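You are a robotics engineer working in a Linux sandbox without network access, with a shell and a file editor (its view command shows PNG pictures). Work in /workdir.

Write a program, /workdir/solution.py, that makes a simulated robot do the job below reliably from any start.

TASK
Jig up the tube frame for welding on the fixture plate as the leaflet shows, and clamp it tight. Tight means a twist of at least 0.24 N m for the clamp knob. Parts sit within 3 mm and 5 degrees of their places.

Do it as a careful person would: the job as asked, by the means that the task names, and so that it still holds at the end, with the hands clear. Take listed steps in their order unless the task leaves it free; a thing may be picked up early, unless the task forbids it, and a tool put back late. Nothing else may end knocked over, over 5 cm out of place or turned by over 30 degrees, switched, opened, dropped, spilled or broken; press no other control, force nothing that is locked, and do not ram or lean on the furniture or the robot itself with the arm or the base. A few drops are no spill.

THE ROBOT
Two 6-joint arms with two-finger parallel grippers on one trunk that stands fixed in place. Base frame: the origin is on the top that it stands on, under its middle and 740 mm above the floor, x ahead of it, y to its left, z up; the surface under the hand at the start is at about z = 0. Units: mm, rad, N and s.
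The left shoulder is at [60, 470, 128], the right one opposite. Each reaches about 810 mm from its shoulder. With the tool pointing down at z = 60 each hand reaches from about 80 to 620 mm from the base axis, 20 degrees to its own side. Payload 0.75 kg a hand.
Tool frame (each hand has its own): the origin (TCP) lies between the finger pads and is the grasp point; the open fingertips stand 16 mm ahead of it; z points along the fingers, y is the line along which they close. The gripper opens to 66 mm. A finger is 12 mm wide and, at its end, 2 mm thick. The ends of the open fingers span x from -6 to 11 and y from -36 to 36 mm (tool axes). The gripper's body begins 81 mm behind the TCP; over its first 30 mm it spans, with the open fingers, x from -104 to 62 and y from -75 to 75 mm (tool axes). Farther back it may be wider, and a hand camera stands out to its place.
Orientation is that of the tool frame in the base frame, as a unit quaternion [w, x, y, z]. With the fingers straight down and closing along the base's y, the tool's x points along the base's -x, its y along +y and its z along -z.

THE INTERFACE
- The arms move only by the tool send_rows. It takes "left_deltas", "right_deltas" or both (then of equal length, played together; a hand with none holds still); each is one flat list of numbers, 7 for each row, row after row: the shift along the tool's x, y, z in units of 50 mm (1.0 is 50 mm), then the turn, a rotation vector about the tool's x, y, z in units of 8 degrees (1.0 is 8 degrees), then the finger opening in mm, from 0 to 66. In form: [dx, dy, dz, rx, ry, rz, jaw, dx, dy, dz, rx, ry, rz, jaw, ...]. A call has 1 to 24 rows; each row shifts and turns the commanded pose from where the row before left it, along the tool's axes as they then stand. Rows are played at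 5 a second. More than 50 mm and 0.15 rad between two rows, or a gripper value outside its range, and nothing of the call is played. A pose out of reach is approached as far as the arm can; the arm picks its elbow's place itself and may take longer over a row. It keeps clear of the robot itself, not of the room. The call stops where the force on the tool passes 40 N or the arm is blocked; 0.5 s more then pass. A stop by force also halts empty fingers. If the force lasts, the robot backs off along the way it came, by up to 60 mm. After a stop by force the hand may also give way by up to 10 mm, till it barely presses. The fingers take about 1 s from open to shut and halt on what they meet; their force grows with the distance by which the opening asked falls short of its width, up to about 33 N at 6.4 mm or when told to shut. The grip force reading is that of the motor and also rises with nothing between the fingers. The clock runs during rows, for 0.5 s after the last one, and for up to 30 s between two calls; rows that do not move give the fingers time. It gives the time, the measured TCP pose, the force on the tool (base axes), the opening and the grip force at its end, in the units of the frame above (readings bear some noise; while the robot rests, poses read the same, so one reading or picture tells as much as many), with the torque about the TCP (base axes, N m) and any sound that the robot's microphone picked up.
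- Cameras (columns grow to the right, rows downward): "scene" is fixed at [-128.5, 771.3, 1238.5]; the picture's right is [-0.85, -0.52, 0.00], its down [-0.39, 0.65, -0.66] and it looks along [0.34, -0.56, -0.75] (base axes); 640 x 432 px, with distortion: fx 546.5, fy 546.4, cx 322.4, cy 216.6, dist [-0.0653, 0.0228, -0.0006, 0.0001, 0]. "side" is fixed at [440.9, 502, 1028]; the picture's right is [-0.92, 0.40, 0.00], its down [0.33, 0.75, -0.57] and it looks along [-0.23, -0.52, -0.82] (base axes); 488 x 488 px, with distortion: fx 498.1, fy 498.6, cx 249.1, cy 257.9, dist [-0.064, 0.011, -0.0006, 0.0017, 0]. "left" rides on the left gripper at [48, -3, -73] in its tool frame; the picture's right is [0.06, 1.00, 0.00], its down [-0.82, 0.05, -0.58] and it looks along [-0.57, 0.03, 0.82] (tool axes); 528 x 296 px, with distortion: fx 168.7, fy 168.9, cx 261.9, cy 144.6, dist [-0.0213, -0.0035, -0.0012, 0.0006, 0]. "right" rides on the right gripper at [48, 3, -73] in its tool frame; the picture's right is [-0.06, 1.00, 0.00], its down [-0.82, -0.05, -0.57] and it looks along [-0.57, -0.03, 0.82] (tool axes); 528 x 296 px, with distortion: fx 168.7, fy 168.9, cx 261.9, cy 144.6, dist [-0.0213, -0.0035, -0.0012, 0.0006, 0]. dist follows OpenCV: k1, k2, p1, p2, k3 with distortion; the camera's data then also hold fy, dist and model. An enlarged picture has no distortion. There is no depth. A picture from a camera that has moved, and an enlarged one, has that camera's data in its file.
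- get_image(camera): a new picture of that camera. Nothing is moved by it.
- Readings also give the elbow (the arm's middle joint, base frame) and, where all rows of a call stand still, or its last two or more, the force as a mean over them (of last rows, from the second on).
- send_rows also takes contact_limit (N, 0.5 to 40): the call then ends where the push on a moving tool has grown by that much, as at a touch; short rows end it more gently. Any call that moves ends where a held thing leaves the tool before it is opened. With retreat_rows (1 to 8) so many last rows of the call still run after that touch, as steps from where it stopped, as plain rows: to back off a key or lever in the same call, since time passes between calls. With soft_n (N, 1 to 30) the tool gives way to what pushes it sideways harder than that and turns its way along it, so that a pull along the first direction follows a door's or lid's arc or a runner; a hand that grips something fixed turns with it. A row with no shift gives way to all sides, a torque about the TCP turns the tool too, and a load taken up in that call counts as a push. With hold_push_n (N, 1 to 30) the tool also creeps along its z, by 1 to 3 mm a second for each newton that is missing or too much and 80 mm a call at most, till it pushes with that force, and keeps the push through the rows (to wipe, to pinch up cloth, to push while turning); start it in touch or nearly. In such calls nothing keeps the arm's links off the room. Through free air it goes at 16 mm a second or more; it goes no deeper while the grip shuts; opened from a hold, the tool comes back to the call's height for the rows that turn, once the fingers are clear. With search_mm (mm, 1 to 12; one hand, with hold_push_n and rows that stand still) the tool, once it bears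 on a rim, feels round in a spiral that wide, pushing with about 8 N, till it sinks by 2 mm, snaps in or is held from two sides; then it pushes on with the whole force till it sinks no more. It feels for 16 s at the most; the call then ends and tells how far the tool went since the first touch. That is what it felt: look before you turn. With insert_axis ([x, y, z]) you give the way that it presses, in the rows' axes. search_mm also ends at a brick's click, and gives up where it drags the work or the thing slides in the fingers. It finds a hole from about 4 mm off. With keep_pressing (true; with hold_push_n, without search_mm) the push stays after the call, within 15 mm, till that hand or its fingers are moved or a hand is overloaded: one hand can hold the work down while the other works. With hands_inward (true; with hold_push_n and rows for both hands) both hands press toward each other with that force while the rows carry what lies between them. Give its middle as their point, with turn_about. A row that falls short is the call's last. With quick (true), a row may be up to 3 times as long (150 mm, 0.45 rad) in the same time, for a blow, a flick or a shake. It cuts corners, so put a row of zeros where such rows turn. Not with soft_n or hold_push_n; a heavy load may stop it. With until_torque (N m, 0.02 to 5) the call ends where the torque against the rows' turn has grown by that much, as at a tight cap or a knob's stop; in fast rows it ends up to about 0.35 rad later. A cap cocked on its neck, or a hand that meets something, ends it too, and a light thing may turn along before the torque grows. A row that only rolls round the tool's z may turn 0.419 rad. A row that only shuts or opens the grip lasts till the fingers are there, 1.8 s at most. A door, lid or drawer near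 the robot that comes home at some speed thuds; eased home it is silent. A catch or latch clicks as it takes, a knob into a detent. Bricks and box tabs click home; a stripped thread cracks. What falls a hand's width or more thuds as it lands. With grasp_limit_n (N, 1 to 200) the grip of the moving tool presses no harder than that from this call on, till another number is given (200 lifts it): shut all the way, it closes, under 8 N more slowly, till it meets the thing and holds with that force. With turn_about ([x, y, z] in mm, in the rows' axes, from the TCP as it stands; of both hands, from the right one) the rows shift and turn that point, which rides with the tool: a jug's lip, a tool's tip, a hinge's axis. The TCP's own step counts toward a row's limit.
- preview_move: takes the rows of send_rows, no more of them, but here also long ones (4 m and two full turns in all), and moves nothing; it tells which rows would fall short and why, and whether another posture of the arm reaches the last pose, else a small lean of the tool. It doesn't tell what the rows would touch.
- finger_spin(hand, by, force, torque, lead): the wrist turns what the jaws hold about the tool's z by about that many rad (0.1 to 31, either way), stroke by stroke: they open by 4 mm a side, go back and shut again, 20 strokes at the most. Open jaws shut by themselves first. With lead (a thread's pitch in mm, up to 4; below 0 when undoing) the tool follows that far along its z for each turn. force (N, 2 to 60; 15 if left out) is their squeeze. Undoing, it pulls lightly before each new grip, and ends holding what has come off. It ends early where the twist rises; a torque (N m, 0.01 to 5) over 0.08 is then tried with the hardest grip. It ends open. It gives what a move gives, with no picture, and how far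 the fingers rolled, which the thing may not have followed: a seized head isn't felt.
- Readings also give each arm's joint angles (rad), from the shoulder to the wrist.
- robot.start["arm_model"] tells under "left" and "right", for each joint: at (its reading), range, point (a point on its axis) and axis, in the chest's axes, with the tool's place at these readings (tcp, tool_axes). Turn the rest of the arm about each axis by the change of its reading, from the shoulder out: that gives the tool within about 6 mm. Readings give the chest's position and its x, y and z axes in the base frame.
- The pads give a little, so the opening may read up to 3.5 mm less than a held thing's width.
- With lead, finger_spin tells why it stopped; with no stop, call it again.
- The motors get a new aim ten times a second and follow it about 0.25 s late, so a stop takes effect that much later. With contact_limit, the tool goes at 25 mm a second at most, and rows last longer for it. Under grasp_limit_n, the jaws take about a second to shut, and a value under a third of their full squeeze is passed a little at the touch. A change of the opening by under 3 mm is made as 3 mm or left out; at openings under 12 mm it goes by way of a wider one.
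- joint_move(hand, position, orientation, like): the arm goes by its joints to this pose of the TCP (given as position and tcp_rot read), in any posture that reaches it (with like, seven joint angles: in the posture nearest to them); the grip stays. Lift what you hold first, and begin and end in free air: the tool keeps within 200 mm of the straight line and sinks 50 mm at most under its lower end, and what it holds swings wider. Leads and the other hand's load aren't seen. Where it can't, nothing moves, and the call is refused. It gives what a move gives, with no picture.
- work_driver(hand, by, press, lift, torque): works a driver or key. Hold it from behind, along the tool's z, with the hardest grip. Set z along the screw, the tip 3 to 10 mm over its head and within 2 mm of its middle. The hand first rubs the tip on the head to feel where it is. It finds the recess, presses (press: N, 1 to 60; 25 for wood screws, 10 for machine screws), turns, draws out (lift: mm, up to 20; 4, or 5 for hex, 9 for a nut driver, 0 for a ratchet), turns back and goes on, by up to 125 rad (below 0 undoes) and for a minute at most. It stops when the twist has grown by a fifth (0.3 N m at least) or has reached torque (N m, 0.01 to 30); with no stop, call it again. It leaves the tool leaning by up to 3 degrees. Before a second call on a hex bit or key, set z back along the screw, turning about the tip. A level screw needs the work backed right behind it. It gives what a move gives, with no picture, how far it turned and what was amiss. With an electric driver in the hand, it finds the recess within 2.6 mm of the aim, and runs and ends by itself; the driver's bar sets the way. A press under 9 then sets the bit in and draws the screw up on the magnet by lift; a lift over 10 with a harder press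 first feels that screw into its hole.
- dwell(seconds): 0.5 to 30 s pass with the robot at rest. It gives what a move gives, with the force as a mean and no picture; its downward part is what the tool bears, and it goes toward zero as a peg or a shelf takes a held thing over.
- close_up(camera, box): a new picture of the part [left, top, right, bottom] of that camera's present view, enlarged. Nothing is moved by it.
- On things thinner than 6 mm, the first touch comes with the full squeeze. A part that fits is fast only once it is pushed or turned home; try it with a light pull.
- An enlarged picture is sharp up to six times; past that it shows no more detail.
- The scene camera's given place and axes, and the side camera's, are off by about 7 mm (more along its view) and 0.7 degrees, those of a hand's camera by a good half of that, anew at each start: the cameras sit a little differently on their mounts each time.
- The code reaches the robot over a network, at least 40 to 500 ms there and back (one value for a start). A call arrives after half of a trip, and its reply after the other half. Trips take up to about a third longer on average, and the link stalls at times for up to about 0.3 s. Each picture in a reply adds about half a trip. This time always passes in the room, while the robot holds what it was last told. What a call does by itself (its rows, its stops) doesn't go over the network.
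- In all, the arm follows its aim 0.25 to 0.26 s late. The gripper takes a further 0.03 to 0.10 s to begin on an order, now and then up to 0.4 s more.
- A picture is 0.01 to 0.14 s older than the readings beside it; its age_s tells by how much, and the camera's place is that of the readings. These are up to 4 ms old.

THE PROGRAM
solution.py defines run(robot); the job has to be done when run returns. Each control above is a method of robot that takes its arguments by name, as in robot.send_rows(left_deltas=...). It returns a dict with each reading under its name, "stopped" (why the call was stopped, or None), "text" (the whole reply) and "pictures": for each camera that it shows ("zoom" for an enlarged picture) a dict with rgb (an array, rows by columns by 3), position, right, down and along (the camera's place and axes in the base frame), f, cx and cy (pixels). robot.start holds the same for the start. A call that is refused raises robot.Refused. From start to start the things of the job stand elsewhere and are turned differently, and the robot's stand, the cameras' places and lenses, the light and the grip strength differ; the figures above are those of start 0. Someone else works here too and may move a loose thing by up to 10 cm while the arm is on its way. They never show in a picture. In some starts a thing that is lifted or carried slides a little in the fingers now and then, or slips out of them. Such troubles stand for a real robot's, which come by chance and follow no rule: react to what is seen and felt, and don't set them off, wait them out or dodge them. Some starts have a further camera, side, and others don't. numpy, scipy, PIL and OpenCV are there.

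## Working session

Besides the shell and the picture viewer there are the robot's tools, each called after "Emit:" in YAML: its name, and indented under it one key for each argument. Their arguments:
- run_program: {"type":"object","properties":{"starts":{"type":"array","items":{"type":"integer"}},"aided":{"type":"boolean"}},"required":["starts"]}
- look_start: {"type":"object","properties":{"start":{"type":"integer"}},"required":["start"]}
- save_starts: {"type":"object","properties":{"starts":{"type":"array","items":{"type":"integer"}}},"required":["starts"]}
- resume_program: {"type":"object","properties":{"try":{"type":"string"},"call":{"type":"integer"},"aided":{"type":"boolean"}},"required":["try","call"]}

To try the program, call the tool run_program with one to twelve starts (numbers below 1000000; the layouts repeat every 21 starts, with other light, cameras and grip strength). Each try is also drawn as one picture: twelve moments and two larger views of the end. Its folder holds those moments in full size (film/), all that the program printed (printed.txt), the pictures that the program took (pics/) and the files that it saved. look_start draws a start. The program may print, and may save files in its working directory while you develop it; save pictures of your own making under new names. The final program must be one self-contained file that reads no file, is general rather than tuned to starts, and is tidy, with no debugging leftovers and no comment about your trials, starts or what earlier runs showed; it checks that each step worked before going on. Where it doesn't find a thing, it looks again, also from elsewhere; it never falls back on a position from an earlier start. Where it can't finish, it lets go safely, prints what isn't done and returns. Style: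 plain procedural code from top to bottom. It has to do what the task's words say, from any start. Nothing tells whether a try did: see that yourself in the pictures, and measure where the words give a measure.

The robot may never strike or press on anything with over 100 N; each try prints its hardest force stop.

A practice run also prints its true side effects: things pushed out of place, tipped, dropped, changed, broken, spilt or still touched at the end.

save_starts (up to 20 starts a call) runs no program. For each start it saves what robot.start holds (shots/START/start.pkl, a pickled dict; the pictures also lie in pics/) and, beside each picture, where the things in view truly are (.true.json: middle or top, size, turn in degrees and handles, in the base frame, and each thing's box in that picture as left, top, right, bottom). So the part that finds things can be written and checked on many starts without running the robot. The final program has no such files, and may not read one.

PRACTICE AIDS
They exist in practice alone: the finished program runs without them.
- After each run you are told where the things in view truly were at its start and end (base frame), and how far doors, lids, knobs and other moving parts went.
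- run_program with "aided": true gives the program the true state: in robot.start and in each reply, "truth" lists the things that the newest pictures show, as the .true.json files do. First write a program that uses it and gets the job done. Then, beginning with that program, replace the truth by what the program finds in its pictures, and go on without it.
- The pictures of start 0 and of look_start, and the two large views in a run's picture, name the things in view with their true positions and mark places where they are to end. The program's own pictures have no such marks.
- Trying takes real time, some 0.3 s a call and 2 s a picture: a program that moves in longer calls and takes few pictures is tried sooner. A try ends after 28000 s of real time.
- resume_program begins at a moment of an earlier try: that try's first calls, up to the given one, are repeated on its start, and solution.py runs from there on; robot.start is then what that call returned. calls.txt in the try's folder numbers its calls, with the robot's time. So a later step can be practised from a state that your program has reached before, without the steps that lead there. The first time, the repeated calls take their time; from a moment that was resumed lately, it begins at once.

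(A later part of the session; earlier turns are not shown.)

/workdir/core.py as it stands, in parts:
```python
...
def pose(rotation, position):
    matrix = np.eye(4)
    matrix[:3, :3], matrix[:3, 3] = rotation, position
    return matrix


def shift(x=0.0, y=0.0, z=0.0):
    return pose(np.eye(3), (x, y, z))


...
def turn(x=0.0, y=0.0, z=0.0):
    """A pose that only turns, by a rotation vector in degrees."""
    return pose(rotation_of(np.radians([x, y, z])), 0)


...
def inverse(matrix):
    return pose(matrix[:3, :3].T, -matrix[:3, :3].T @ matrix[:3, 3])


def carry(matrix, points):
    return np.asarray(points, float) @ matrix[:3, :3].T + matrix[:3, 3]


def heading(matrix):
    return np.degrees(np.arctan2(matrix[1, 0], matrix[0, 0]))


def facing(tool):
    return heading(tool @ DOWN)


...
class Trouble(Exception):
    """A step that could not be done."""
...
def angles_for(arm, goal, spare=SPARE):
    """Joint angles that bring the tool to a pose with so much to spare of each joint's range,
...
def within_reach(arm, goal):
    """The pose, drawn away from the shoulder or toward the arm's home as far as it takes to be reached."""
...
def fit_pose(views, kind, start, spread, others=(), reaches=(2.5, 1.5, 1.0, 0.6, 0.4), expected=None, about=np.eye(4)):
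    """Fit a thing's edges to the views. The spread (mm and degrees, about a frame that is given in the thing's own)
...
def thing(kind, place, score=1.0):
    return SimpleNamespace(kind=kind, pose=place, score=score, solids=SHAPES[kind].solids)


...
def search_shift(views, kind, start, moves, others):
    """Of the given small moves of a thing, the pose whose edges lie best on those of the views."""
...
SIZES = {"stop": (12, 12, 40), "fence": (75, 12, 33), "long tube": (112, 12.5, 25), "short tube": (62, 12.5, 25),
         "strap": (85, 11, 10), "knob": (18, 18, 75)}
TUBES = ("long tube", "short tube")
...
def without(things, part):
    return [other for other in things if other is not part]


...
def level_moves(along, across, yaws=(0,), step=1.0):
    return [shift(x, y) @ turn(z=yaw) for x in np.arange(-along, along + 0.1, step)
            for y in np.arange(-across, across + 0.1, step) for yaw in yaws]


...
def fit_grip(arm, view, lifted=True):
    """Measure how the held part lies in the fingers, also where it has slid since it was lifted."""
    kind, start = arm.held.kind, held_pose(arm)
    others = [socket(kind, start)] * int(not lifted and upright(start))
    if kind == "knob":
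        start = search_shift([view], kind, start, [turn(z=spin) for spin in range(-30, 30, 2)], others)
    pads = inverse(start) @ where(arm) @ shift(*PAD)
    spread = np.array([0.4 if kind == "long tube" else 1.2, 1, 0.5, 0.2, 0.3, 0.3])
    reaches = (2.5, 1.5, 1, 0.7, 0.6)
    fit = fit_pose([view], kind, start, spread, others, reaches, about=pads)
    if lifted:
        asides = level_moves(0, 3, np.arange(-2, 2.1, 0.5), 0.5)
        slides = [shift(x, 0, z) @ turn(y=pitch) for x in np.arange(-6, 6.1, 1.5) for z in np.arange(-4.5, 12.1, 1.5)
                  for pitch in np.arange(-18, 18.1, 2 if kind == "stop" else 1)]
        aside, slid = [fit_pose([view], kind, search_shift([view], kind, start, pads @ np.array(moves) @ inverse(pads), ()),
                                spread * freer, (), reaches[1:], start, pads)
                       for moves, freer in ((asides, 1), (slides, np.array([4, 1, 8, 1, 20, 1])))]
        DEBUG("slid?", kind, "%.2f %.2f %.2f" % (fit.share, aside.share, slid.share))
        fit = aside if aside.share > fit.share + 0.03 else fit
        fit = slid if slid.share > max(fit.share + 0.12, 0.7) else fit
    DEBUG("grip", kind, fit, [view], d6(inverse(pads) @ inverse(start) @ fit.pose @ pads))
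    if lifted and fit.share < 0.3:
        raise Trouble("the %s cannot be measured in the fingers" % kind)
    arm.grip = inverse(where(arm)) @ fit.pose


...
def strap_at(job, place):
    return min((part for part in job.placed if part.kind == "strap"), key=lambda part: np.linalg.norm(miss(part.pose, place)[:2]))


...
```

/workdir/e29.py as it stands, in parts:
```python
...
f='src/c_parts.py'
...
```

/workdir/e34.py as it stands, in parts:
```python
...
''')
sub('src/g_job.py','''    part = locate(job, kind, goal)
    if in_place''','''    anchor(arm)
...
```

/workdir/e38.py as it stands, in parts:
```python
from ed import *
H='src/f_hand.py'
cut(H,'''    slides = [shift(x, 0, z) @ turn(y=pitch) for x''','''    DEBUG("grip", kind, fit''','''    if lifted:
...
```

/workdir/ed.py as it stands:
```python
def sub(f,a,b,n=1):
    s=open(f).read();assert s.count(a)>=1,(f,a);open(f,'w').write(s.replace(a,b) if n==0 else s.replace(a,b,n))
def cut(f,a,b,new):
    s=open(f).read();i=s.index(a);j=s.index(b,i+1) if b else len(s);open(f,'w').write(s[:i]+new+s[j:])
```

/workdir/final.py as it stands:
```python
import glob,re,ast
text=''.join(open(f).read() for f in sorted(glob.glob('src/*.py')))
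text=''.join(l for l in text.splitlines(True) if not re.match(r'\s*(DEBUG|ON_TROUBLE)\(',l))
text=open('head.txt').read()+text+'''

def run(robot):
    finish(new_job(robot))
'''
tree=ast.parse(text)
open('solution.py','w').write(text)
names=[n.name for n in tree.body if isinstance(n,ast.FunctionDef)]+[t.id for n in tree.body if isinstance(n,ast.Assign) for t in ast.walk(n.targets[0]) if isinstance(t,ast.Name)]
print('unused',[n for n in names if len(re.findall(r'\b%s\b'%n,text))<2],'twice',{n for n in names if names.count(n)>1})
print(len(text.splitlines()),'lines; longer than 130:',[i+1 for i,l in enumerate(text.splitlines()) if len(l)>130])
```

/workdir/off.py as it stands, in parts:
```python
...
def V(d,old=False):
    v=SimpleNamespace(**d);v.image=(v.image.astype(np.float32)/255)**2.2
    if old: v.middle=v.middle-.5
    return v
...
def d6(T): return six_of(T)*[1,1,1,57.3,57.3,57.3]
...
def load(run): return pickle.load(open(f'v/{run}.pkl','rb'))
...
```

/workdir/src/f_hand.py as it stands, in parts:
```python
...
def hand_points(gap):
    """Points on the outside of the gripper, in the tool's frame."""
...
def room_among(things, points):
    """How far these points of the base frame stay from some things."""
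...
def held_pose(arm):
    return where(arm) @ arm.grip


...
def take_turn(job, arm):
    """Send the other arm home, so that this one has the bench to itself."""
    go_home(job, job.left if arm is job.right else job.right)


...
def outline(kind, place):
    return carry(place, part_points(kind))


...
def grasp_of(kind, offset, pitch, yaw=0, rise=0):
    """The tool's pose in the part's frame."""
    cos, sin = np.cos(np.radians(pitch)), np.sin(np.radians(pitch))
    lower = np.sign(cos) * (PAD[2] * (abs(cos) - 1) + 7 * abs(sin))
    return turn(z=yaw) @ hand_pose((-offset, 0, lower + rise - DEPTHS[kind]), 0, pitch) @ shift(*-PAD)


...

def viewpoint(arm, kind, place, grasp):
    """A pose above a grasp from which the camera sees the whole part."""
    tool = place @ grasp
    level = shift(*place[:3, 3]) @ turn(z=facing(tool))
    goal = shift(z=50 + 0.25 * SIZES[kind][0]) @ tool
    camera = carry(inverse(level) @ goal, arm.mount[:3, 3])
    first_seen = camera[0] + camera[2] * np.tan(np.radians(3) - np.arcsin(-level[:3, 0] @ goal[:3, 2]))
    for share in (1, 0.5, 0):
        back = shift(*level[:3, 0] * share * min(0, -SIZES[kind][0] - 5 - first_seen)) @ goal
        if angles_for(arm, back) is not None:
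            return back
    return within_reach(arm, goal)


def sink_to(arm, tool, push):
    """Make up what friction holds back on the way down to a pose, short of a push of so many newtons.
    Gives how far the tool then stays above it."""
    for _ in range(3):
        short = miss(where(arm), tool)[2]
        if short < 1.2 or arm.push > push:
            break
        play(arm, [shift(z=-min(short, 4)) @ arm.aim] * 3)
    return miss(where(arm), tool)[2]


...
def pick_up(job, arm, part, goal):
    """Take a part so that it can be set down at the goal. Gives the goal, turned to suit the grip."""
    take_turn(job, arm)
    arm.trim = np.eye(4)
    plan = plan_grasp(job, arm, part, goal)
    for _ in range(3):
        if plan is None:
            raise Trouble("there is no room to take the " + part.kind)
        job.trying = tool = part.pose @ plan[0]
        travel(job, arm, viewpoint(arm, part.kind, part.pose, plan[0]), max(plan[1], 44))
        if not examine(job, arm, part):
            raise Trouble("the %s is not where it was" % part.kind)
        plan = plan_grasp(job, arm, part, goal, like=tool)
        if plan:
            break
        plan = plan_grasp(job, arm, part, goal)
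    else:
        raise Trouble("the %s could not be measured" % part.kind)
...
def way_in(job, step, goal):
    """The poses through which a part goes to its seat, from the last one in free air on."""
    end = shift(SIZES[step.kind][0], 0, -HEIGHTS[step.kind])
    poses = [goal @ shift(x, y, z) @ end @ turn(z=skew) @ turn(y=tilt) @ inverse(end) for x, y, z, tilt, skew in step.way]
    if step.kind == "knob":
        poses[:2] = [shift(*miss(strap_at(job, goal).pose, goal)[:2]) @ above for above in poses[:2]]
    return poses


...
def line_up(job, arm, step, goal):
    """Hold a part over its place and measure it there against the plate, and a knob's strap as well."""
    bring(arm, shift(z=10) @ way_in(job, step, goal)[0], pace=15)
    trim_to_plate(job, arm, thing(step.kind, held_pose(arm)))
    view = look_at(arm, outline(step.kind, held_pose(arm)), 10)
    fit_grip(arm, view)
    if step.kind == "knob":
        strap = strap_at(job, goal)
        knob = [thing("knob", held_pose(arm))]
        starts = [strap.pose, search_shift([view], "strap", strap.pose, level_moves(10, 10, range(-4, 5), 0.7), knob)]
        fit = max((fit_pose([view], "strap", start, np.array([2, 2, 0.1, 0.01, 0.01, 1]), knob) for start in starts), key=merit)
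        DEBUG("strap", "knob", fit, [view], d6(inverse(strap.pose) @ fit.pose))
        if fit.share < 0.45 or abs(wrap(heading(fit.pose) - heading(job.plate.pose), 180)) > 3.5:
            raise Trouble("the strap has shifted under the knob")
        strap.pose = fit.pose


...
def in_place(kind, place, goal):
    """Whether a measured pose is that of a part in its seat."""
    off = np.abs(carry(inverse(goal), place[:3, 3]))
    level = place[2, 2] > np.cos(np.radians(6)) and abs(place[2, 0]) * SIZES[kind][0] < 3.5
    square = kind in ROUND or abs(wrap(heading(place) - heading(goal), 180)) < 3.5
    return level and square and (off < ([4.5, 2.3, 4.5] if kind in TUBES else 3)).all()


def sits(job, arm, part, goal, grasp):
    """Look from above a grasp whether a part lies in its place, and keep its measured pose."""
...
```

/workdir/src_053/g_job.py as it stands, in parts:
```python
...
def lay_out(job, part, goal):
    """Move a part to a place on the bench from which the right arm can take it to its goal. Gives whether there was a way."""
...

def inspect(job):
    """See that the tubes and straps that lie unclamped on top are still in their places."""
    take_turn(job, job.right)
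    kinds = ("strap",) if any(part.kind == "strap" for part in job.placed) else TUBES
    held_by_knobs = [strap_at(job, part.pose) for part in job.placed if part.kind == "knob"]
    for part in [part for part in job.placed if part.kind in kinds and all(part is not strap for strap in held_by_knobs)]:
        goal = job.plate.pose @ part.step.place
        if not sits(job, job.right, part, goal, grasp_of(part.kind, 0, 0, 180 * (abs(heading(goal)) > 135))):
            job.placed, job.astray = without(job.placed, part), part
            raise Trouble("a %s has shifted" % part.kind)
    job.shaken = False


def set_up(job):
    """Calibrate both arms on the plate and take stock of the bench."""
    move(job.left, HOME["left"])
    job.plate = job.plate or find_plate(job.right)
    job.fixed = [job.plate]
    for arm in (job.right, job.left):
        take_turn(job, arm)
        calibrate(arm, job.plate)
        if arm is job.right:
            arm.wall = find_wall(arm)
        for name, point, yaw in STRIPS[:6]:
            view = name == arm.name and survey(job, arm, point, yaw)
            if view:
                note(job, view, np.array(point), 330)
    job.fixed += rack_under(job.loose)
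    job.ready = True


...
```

```bash
cd /workdir && cat > e39.py <<'E'
from ed import *
H='src/f_hand.py'
sub(H,'slid.share > max(fit.share + 0.12, 0.7) else','slid.share > np.clip(0.7, fit.share + 0.12, fit.share + 0.3) else')
sub(H,'if lifted and fit.share < 0.3:','if lifted and fit.share < 0.4:')
E
python3 e39.py; ./build.sh exp6.py; cat > an70.py <<'E'
from off import *
import core,re,glob,multiprocessing as mp
cv2.setNumThreads(1)
def one(run):
    D=pickle.load(open(f'runs/{run}/log.pkl','rb'))['log'];out=[];job=pickle.load(open(f'runs/{run}/state_15.pkl','rb'))[0]
    for l in open(f'runs/{run}/notes.txt'):
        m=re.match(r'(\d+) strap knob sh([\d.]+) n(\d+) #(\d+)',l)
        if m and (float(m[2])<.9 or int(m[3])<130):
            d=D[int(m[4])];T,S=[t for k,t in d['fits']][:2];view=V(d);knob=[thing('knob',T)];t=time.time()
            strap=strap_at(job,S)
            starts = [strap.pose, search_shift([view], "strap", strap.pose, level_moves(10, 10, range(-4, 5), 0.7), knob)]
            fs=[fit_pose([view], "strap", start, np.array([2, 2, 0.1, 0.01, 0.01, 1]), knob) for start in starts]
            out.append('%s #%s was %s/%s | %s %.1fs'%(run,m[4],m[2],m[3],' | '.join('%.2f/%d %s'%(f.share,f.count,d6(inverse(strap.pose)@f.pose)[[0,1,5]].round(1)) for f in fs),time.time()-t))
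    return out
with mp.Pool(2) as p:
    for o in p.map(one,[r[5:-13] for r in sorted(glob.glob('runs/03[67]_start*/state_15.pkl')+glob.glob('runs/05[04]_start*/state_15.pkl'))]):
        for x in o: print(x)
E
python3 an70.py
```

```text
036_start10 #229 was 0.99/66 | 0.99/98 [0.7 0.1 0.1] | 0.99/98 [0.7 0.1 0.1] 0.5s
036_start10 #242 was 0.98/115 | 0.99/154 [0.9 0.5 0.1] | 0.99/154 [0.9 0.5 0.1] 0.5s
036_start12 #152 was 0.97/58 | 0.97/58 [0.2 0.1 0. ] | 0.97/58 [0.2 0.1 0. ] 0.3s
036_start9 #156 was 1.00/125 | 1.00/158 [0.5 0.  0. ] | 1.00/158 [0.5 0.  0. ] 0.7s
036_start9 #169 was 1.00/123 | 1.00/151 [0.5 0.4 0.3] | 1.00/151 [0.5 0.4 0.3] 0.5s
037_start16 #164 was 1.00/126 | 0.99/163 [-0.2  0.2 -0.1] | 0.99/163 [-0.2  0.2 -0.1] 0.5s
037_start19 #140 was 0.90/127 | 0.89/161 [-0.1 -0.4  0.3] | 0.89/161 [-0.1 -0.4  0.3] 0.5s
037_start23 #153 was 0.85/133 | 0.84/167 [0.7 0.1 0.2] | 0.84/166 [0.7 0.1 0.2] 0.3s
050_start26 #172 was 0.89/167 | 0.89/167 [-0.5  0.1 -0.2] | 0.89/167 [-0.5  0.1 -0.2] 0.5s
050_start27 #177 was 1.00/98 | 1.00/98 [0.1 0.3 0.1] | 1.00/98 [0.1 0.3 0.1] 0.4s
054_start40 #162 was 0.80/186 | 0.80/186 [-0.   0.1  0.2] | 0.80/186 [-0.   0.1  0.2] 0.6s
054_start45 #195 was 0.85/149 | 0.85/149 [ 1.6  0.4 -0.1] | 0.89/155 [ 2.1  0.3 -0.1] 0.6s
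054_start47 #157 was 0.15/30 | 0.15/30 [-0.1 -0.  -0.1] | 0.91/196 [ 1.3 -9.5 -5.3] 0.7s
054_start47 #159 was 0.22/42 | 0.16/30 [-0.2 -0.1 -0.1] | 0.91/201 [ 1.3 -9.6 -5.3] 0.6s
054_start47 #161 was 0.15/29 | 0.17/32 [-0.1  0.3  0.2] | 0.91/201 [ 1.5 -9.3 -5.3] 0.9s
054_start47 #163 was 0.21/42 | 0.14/28 [-0.4  0.1  0.2] | 0.91/201 [ 1.5 -9.5 -5.3] 0.7s
054_start47 #165 was 0.16/31 | 0.10/18 [ 0.  -0.1 -0.2] | 0.91/193 [ 1.5 -9.8 -5.4] 0.5s
054_start47 #193 was 1.00/84 | 1.00/84 [ 0.7 -0.3  0. ] | 1.00/84 [ 0.7 -0.3  0. ] 0.3s
054_start52 #260 was 0.29/44 | 0.29/43 [ 0.4 -0.  -0.1] | 1.00/154 [ 0.  -5.5 -4.9] 0.7s
054_start52 #262 was 0.36/54 | 0.33/50 [ 0.2 -0.2 -0.4] | 1.00/160 [ 0.  -5.6 -4.9] 0.6s
054_start52 #264 was 0.31/48 | 0.27/41 [ 0.  -0.6 -0.4] | 1.00/154 [-0.3 -5.8 -5. ] 0.5s
054_start52 #266 was 0.32/48 | 0.30/44 [ 0.1 -0.3 -0.4] | 1.00/156 [-0.2 -5.6 -4.9] 0.5s
054_start52 #268 was 0.30/45 | 0.27/41 [ 0.  -0.4 -0.5] | 1.00/155 [-0.1 -5.6 -5. ] 0.6s
054_start52 #270 was 0.34/50 | 0.28/42 [ 0.2 -0.4 -0.4] | 0.99/153 [-0.2 -5.7 -4.9] 0.6s
054_start52 #272 was 0.33/49 | 0.28/42 [-0.1 -0.2 -0.4] | 1.00/154 [-0.3 -5.6 -4.9] 0.6s
054_start52 #274 was 0.38/56 | 0.34/50 [-0.1 -0.6 -0.8] | 0.99/153 [-0.  -6.  -4.9] 0.6s
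054_start52 #300 was 0.97/113 | 0.97/113 [ 1.2 -1.1 -0. ] | 0.97/113 [ 1.2 -1.1 -0. ] 0.5s
054_start52 #302 was 0.98/128 | 0.98/128 [ 1.2 -1.3  0. ] | 0.98/128 [ 1.2 -1.3  0. ] 0.6s
```

```bash
cd /workdir && cat > e40.py <<'E'
from ed import *
H='src/f_hand.py';J='src/g_job.py'
cut(H,'def viewpoint(','def sink_to(','''def viewpoint(job, arm, kind, place, grasp):
    """A pose above a grasp from which the camera sees the whole part."""
    tool = place @ grasp
    level = shift(*place[:3, 3]) @ turn(z=facing(tool))
    for higher in range(0, 41, 10):
        goal = shift(z=50 + 0.25 * SIZES[kind][0] + higher) @ tool
        camera = carry(inverse(level) @ goal, arm.mount[:3, 3])
        first_seen = camera[0] + camera[2] * np.tan(np.radians(3) - np.arcsin(-level[:3, 0] @ goal[:3, 2]))
        backs = [shift(*level[:3, 0] * share * min(0, -SIZES[kind][0] - 5 - first_seen)) @ goal for share in (1, 0.5, 0)]
        goal = next((back for back in backs if angles_for(arm, back) is not None), goal)
        if room_among(job.placed, carry(goal, hand_points(44))) > 12:
            break
    return within_reach(arm, goal)


''')
sub(H,'viewpoint(arm, part.kind','viewpoint(job, arm, part.kind',0)
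sub(H,'''        knob = [thing("knob", held_pose(arm))]
''','''        knob = [thing("knob", held_pose(arm))]
''')
sub(H,'''    if step.kind == "knob":
        strap = strap_at(job, goal)
        knob = [thing("knob", held_pose(arm))]
''','''    if step.kind == "knob":
        strap, knob = strap_at(job, goal), [thing("knob", held_pose(arm))]
''')
cut(J,'def inspect(job):','def set_up(','''def lying_over(job, part):
    """The straps and knobs that keep the fingers from a placed part, the uppermost first."""
    return [other for other in reversed(job.placed) if other.pose[2, 3] > part.pose[2, 3] + 5
            and room_among([other], outline(part.kind, part.pose)) < 45 + 25 * (part.kind == "long tube")]


def inspect(job):
    """See that the tubes and straps that are not yet clamped are still in their places. One that has shifted is uncovered."""
    take_turn(job, job.right)
    for part in [part for part in job.placed if part.kind in TUBES + ("strap",)]:
        above, goal = lying_over(job, part), job.plate.pose @ part.step.place
        if any(other.tight for other in above) or above and part.kind == "long tube":
            continue
        grasp = grasp_of(part.kind, 0, 0, 180 * (abs(heading(goal)) > 135))
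        if not sits(job, job.right, part, goal, grasp) and not (above and in_place(part.kind, part.pose, goal)):
            for other in above:
                job.placed, job.loose = without(job.placed, other), job.loose + [other]
                lay_out(job, other, job.plate.pose @ other.step.place)
            job.placed, job.astray = without(job.placed, part), part
            raise Trouble("a %s has shifted" % part.kind)
    job.shaken = False


''')
sub(J,' < 45 + 25 * (part.kind == "long tube")]',' < 40]')
E
python3 e40.py; ./build.sh exp6.py; cat exp15.py; cat resume.txt
```

```text
def experiment(robot):
    global MISHAPS
    lines=[l.split() for l in open('/workdir/resume.txt').read().strip().split('\n')]
    def gap(l):
        job=load_state(robot,l[0],int(l[1]))
        return sum(np.abs(getattr(job,n).angles-np.array(robot.start[n+'_joint angles'])[JOINTS]).sum() for n in ('left','right'))
    run,k0,*rest=min(lines,key=gap)
    job=load_state(robot,run,int(k0));print(run)
    if rest: UNTIL[0]=int(rest[0])
    MISHAPS=40
    finish(job)
050_start15 16 17
050_start29 51 8
```

```bash
cd /workdir && sed -i 's/outline(part.kind, part.pose)) < 40\]/outline(part.kind, part.pose)) < 55]/' src/g_job.py && ./build.sh exp15.py && printf "054_start52 52\n054_start47 15 16\n" > resume.txt
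```

```text
(no output)
```

Emit:
resume_program:
  try: "054_start52"
  call: 939

```text
start 52: the program ran to its end; ended at 2089 s after 168 calls; force stops 0; side effects: none; picture: runs/055_start52/film.png
truly, at the start (base frame, mm): round stop middle [384.0, -410.0, 23.0], turned -95.0 degrees; round stop middle [379.0, -466.0, 23.0], turned -95.0 degrees; round stop middle [374.0, -523.0, 23.0], turned -95.0 degrees; round stop middle [438.0, -414.0, 23.0], turned -95.0 degrees; round stop middle [434.0, -471.0, 23.0], turned -95.0 degrees; round stop middle [429.0, -528.0, 23.0], turned -95.0 degrees; fence bar middle [264.0, -399.0, 20.0], turned -95.0 degrees; fence bar middle [259.0, -456.0, 20.0], turned -95.0 degrees; long tube middle [320.0, 8.0, 13.0], turned -1.0 degrees; long tube middle [279.0, 55.0, 13.0], turned 1.0 degrees; short tube middle [233.0, 101.0, 13.0], turned -1.0 degrees; short tube middle [416.0, 132.0, 13.0], turned 12.0 degrees; short tube middle [148.0, 147.0, 13.0], turned 4.0 degrees; clamp strap middle [487.0, -30.0, 5.0], turned -84.0 degrees; clamp strap middle [464.0, -224.0, 5.0], turned -106.0 degrees; clamp knob middle [209.0, -515.0, 41.0], turned -95.0 degrees
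truly, at the end (base frame, mm): round stop middle [400.0, -125.0, 35.0], turned -94.0 degrees; round stop middle [250.0, -175.0, 35.0], turned -94.0 degrees; round stop middle [400.0, -275.0, 35.0], turned -101.0 degrees; round stop middle [200.0, -125.0, 35.0], turned -94.0 degrees; round stop middle [350.0, -225.0, 35.0], turned -97.0 degrees; round stop middle [200.0, -275.0, 35.0], turned -94.0 degrees; fence bar middle [300.0, -325.0, 32.0], turned -90.0 degrees; fence bar middle [300.0, -75.0, 32.0], turned -90.0 degrees; long tube middle [376.0, -199.0, 45.0], turned -90.0 degrees; long tube middle [224.0, -199.0, 45.0], turned 90.0 degrees; short tube middle [301.0, -301.0, 45.0], turned 0.0 degrees; short tube middle [301.0, -200.0, 45.0], turned 0.0 degrees; short tube middle [300.0, -100.0, 45.0], turned 0.0 degrees; clamp strap middle [301.0, -275.0, 62.0], turned 0.0 degrees; clamp strap middle [300.0, -124.0, 62.0], turned 0.0 degrees; clamp knob middle [300.0, -275.0, 60.0], turned -19.0 degrees
054_start52
Mishap: a short tube has shifted.
The frame is jigged up and clamped.
```

Emit:
resume_program:
  try: "054_start47"
  call: 550

```text
start 47: the program ran to its end; ended at 890 s after 81 calls; force stops 0; side effects: none; picture: runs/056_start47/film.png
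truly, at the start (base frame, mm): round stop middle [409.0, -419.0, 23.0], turned -88.0 degrees; round stop middle [411.0, -476.0, 23.0], turned -88.0 degrees; round stop middle [412.0, -533.0, 23.0], turned -88.0 degrees; round stop middle [464.0, -417.0, 23.0], turned -88.0 degrees; round stop middle [466.0, -474.0, 23.0], turned -88.0 degrees; round stop middle [467.0, -531.0, 23.0], turned -88.0 degrees; fence bar middle [289.0, -423.0, 20.0], turned -88.0 degrees; fence bar middle [291.0, -480.0, 20.0], turned -88.0 degrees; long tube middle [288.0, -15.0, 13.0], turned 1.0 degrees; long tube middle [278.0, 48.0, 13.0], turned 7.0 degrees; short tube middle [192.0, 114.0, 13.0], turned -5.0 degrees; short tube middle [505.0, 80.0, 13.0], turned 3.0 degrees; short tube middle [346.0, 169.0, 13.0], turned 6.0 degrees; clamp strap middle [438.0, -48.0, 5.0], turned -88.0 degrees; clamp strap middle [473.0, -240.0, 5.0], turned -100.0 degrees; clamp knob middle [248.0, -545.0, 41.0], turned -88.0 degrees
truly, at the end (base frame, mm): round stop middle [400.0, -125.0, 35.0], turned -89.0 degrees; round stop middle [250.0, -175.0, 35.0], turned -88.0 degrees; round stop middle [400.0, -275.0, 35.0], turned -88.0 degrees; round stop middle [200.0, -125.0, 35.0], turned -88.0 degrees; round stop middle [350.0, -225.0, 35.0], turned -91.0 degrees; round stop middle [200.0, -275.0, 35.0], turned -89.0 degrees; fence bar middle [300.0, -75.0, 32.0], turned -90.0 degrees; fence bar middle [300.0, -325.0, 32.0], turned -90.0 degrees; long tube middle [376.0, -199.0, 45.0], turned 90.0 degrees; long tube middle [224.0, -199.0, 45.0], turned 90.0 degrees; short tube middle [301.0, -99.0, 45.0], turned 0.0 degrees; short tube middle [301.0, -300.0, 45.0], turned 0.0 degrees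; short tube middle [300.0, -200.0, 45.0], turned 0.0 degrees; clamp strap middle [300.0, -274.0, 62.0], turned 0.0 degrees; clamp strap middle [300.0, -124.0, 62.0], turned -180.0 degrees; clamp knob middle [247.0, -545.0, 41.0], turned -88.0 degrees
054_start47
until
```

```bash
cd /workdir; grep -vE "twist|anchor|preview|bring|slid\?|trim" runs/055_start52/notes.txt | cut -c1-130 | head -34; echo; grep -vE "twist|anchor|preview" runs/056_start47/notes.txt | cut -c1-130 | head -24
```

```text
7 measure short tube sh0.34 n29 #1 [2.0 -3.0 -0.0 0.0 -0.2 -2.0] [2.0 -103.0 25.0]
9 examine strap sh0.98 n350 #3
14 grasp strap [2.3 -0.0 0.6 0.2 -0.1 -0.1] 21.9 pitch 20 yaw -4
14 grip strap sh1.00 n118 #4 [0.1 -1.1 -0.1 -0.0 -0.2 0.1]
21 FAIL  a short tube has shifted call 970
21 STATE 50 call 970
22 STATE 10 call 975
26 pin short tube sh0.75 n256 #9 [300.7 -289.1 45.3] [-0.5 0.0 57.0] 1.3
27 measure short tube sh0.90 n74 #11 [1.2 -1.1 0.0 -0.0 -0.0 0.0] [1.2 -101.1 25.0]
27 STATE 14 call 989
28 examine strap sh0.95 n338 #13
34 grasp strap [-0.2 0.7 -0.8 0.0 -0.1 -0.1] 21.9 pitch 0 yaw -0
34 grip strap sh1.00 n114 #14 [0.2 -1.1 0.2 -0.0 -0.2 0.4]
37 grip strap sh1.00 n115 #16 [0.2 -0.4 0.4 0.0 -0.1 0.1]
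39 seated strap [0.3 0.0 -0.2 -0.1 0.1 -0.0]
43 measure strap sh0.91 n174 #18 [-0.1 0.1 0.7 0.1 0.1 0.0] [-0.1 -74.9 35.7]
43 STATE 16 call 1014
47 pin knob sh0.76 n408 #22 [211.2 30.2 19.2] [-53.6 14.5 13.0] 49.9
48 examine knob sh0.85 n173 #24
54 grasp knob [0.6 0.7 -2.2 0.1 -0.1 -0.1] 33.8 pitch 35 yaw 0
54 grip knob sh0.63 n111 #25 [0.3 -0.3 0.1 -0.1 0.0 0.1]
57 grip knob sh0.64 n110 #27 [0.4 -0.4 0.4 -0.1 -0.1 0.2]
57 strap knob sh0.89 n93 #27 [0.9 -0.3 -0.0 -0.0 -0.0 -0.2]
67 seated knob [-1.2 0.3 0.6 -0.1 -0.4 0.5]
71 measure knob sh0.73 n94 #29 [-0.2 -0.4 0.3 0.1 0.1 6.2] [-0.3 -75.3 68.3]
75 measure knob sh0.71 n82 #30 [0.0 0.2 0.4 -0.1 -0.1 -0.0] [-0.2 -75.1 68.4]
80 measure knob sh0.81 n95 #31 [-0.2 0.0 -1.3 -0.1 -0.0 38.0] [-0.4 -75.1 67.1]
85 measure knob sh0.75 n86 #32 [0.2 -0.0 -1.1 -0.1 -0.2 18.6] [-0.2 -75.1 66.0]
90 measure knob sh0.79 n91 #33 [-0.1 -0.1 -1.0 -0.0 -0.1 5.9] [-0.3 -75.2 65.0]
95 measure knob sh0.81 n96 #34 [0.2 0.0 -1.1 -0.1 -0.1 47.5] [-0.1 -75.2 63.9]
100 measure knob sh0.76 n88 #35 [-0.2 0.2 -0.9 -0.1 -0.1 30.1] [-0.3 -75.0 63.0]

0 STATE 15 call 552
1 examine knob sh0.73 n93 #1
6 grasp knob [-1.7 -2.4 0.2 0.3 0.2 0.2] 34.7 pitch 35 yaw -90
6 grip knob sh0.83 n87 #2 [-0.2 -0.8 -0.1 0.0 0.1 0.1]
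9 bring knob [-1.3 0.6 0.2 -1.3 0.6 0.2] -2.0
9 trim plate sh0.80 n37 #3 [0.6 0.8 0.0 -0.0 -0.0 0.0]
9 slid? knob 0.83 0.82 0.83
9 grip knob sh0.83 n150 #4 [0.5 0.1 -0.3 0.1 0.2 -0.1]
9 strap knob sh0.90 n185 #4 [0.5 0.0 -0.0 -0.0 0.0 -0.1]
10 bring knob [0.8 1.4 0.6 0.8 1.4 0.6] -4.1
11 bring knob [1.2 0.1 -3.6 1.2 0.1 -3.6] -6.1
12 bring knob [1.5 0.1 0.4 1.5 0.1 0.4] 1.6
13 bring knob [-0.4 0.5 -4.5 -0.4 0.5 -4.5] -6.1
14 bring knob [0.4 -0.3 -1.0 0.4 -0.3 -1.0] 1.2
15 bring knob [-0.6 -0.1 -2.3 -0.6 -0.1 -2.3] 0.2
16 bring knob [0.6 0.2 -0.0 0.6 0.2 -0.0] 3.4
17 bring knob [-0.1 1.4 0.5 -0.1 1.4 0.5] 3.0
18 bring knob [-0.5 0.2 0.8 -0.5 0.2 0.8] 3.1
19 bring knob [-0.1 -0.0 2.4 -0.1 -0.0 2.4] 12.0
19 seated knob [-0.2 0.2 -0.1 -0.2 -0.1 -0.1]
23 trim plate sh0.76 n68 #5 [0.6 0.5 -0.0 0.0 -0.0 -0.0]
23 measure knob sh0.77 n98 #6 [-0.6 0.2 0.2 0.2 -0.2 -0.6] [-0.6 75.2 68.2]
27 measure knob sh0.78 n93 #7 [0.1 -0.3 -0.2 -0.1 -0.1 -0.1] [-0.6 74.9 67.8]
32 measure knob sh0.72 n83 #8 [-0.1 -0.3 -0.8 -0.1 -0.2 41.9] [-0.7 74.5 67.0]
```

```bash
cd /workdir && sed -i 's/for part in \[part for part in job.placed if part.kind in TUBES + ("strap",)\]:/for part in [part for part in reversed(job.placed) if part.kind in TUBES + ("strap",)]:/' src/g_job.py && grep -n "reversed" src/g_job.py && python3 final.py && cp solution.py final_057.py && rm -rf src_057 && cp -r src src_057 && ./build.sh exp6.py
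```

```text
168:    return [other for other in reversed(job.placed) if other.pose[2, 3] > part.pose[2, 3] + 5
175:    for part in [part for part in reversed(job.placed) if part.kind in TUBES + ("strap",)]:
unused ['run'] twice set()
1945 lines; longer than 130: []
```

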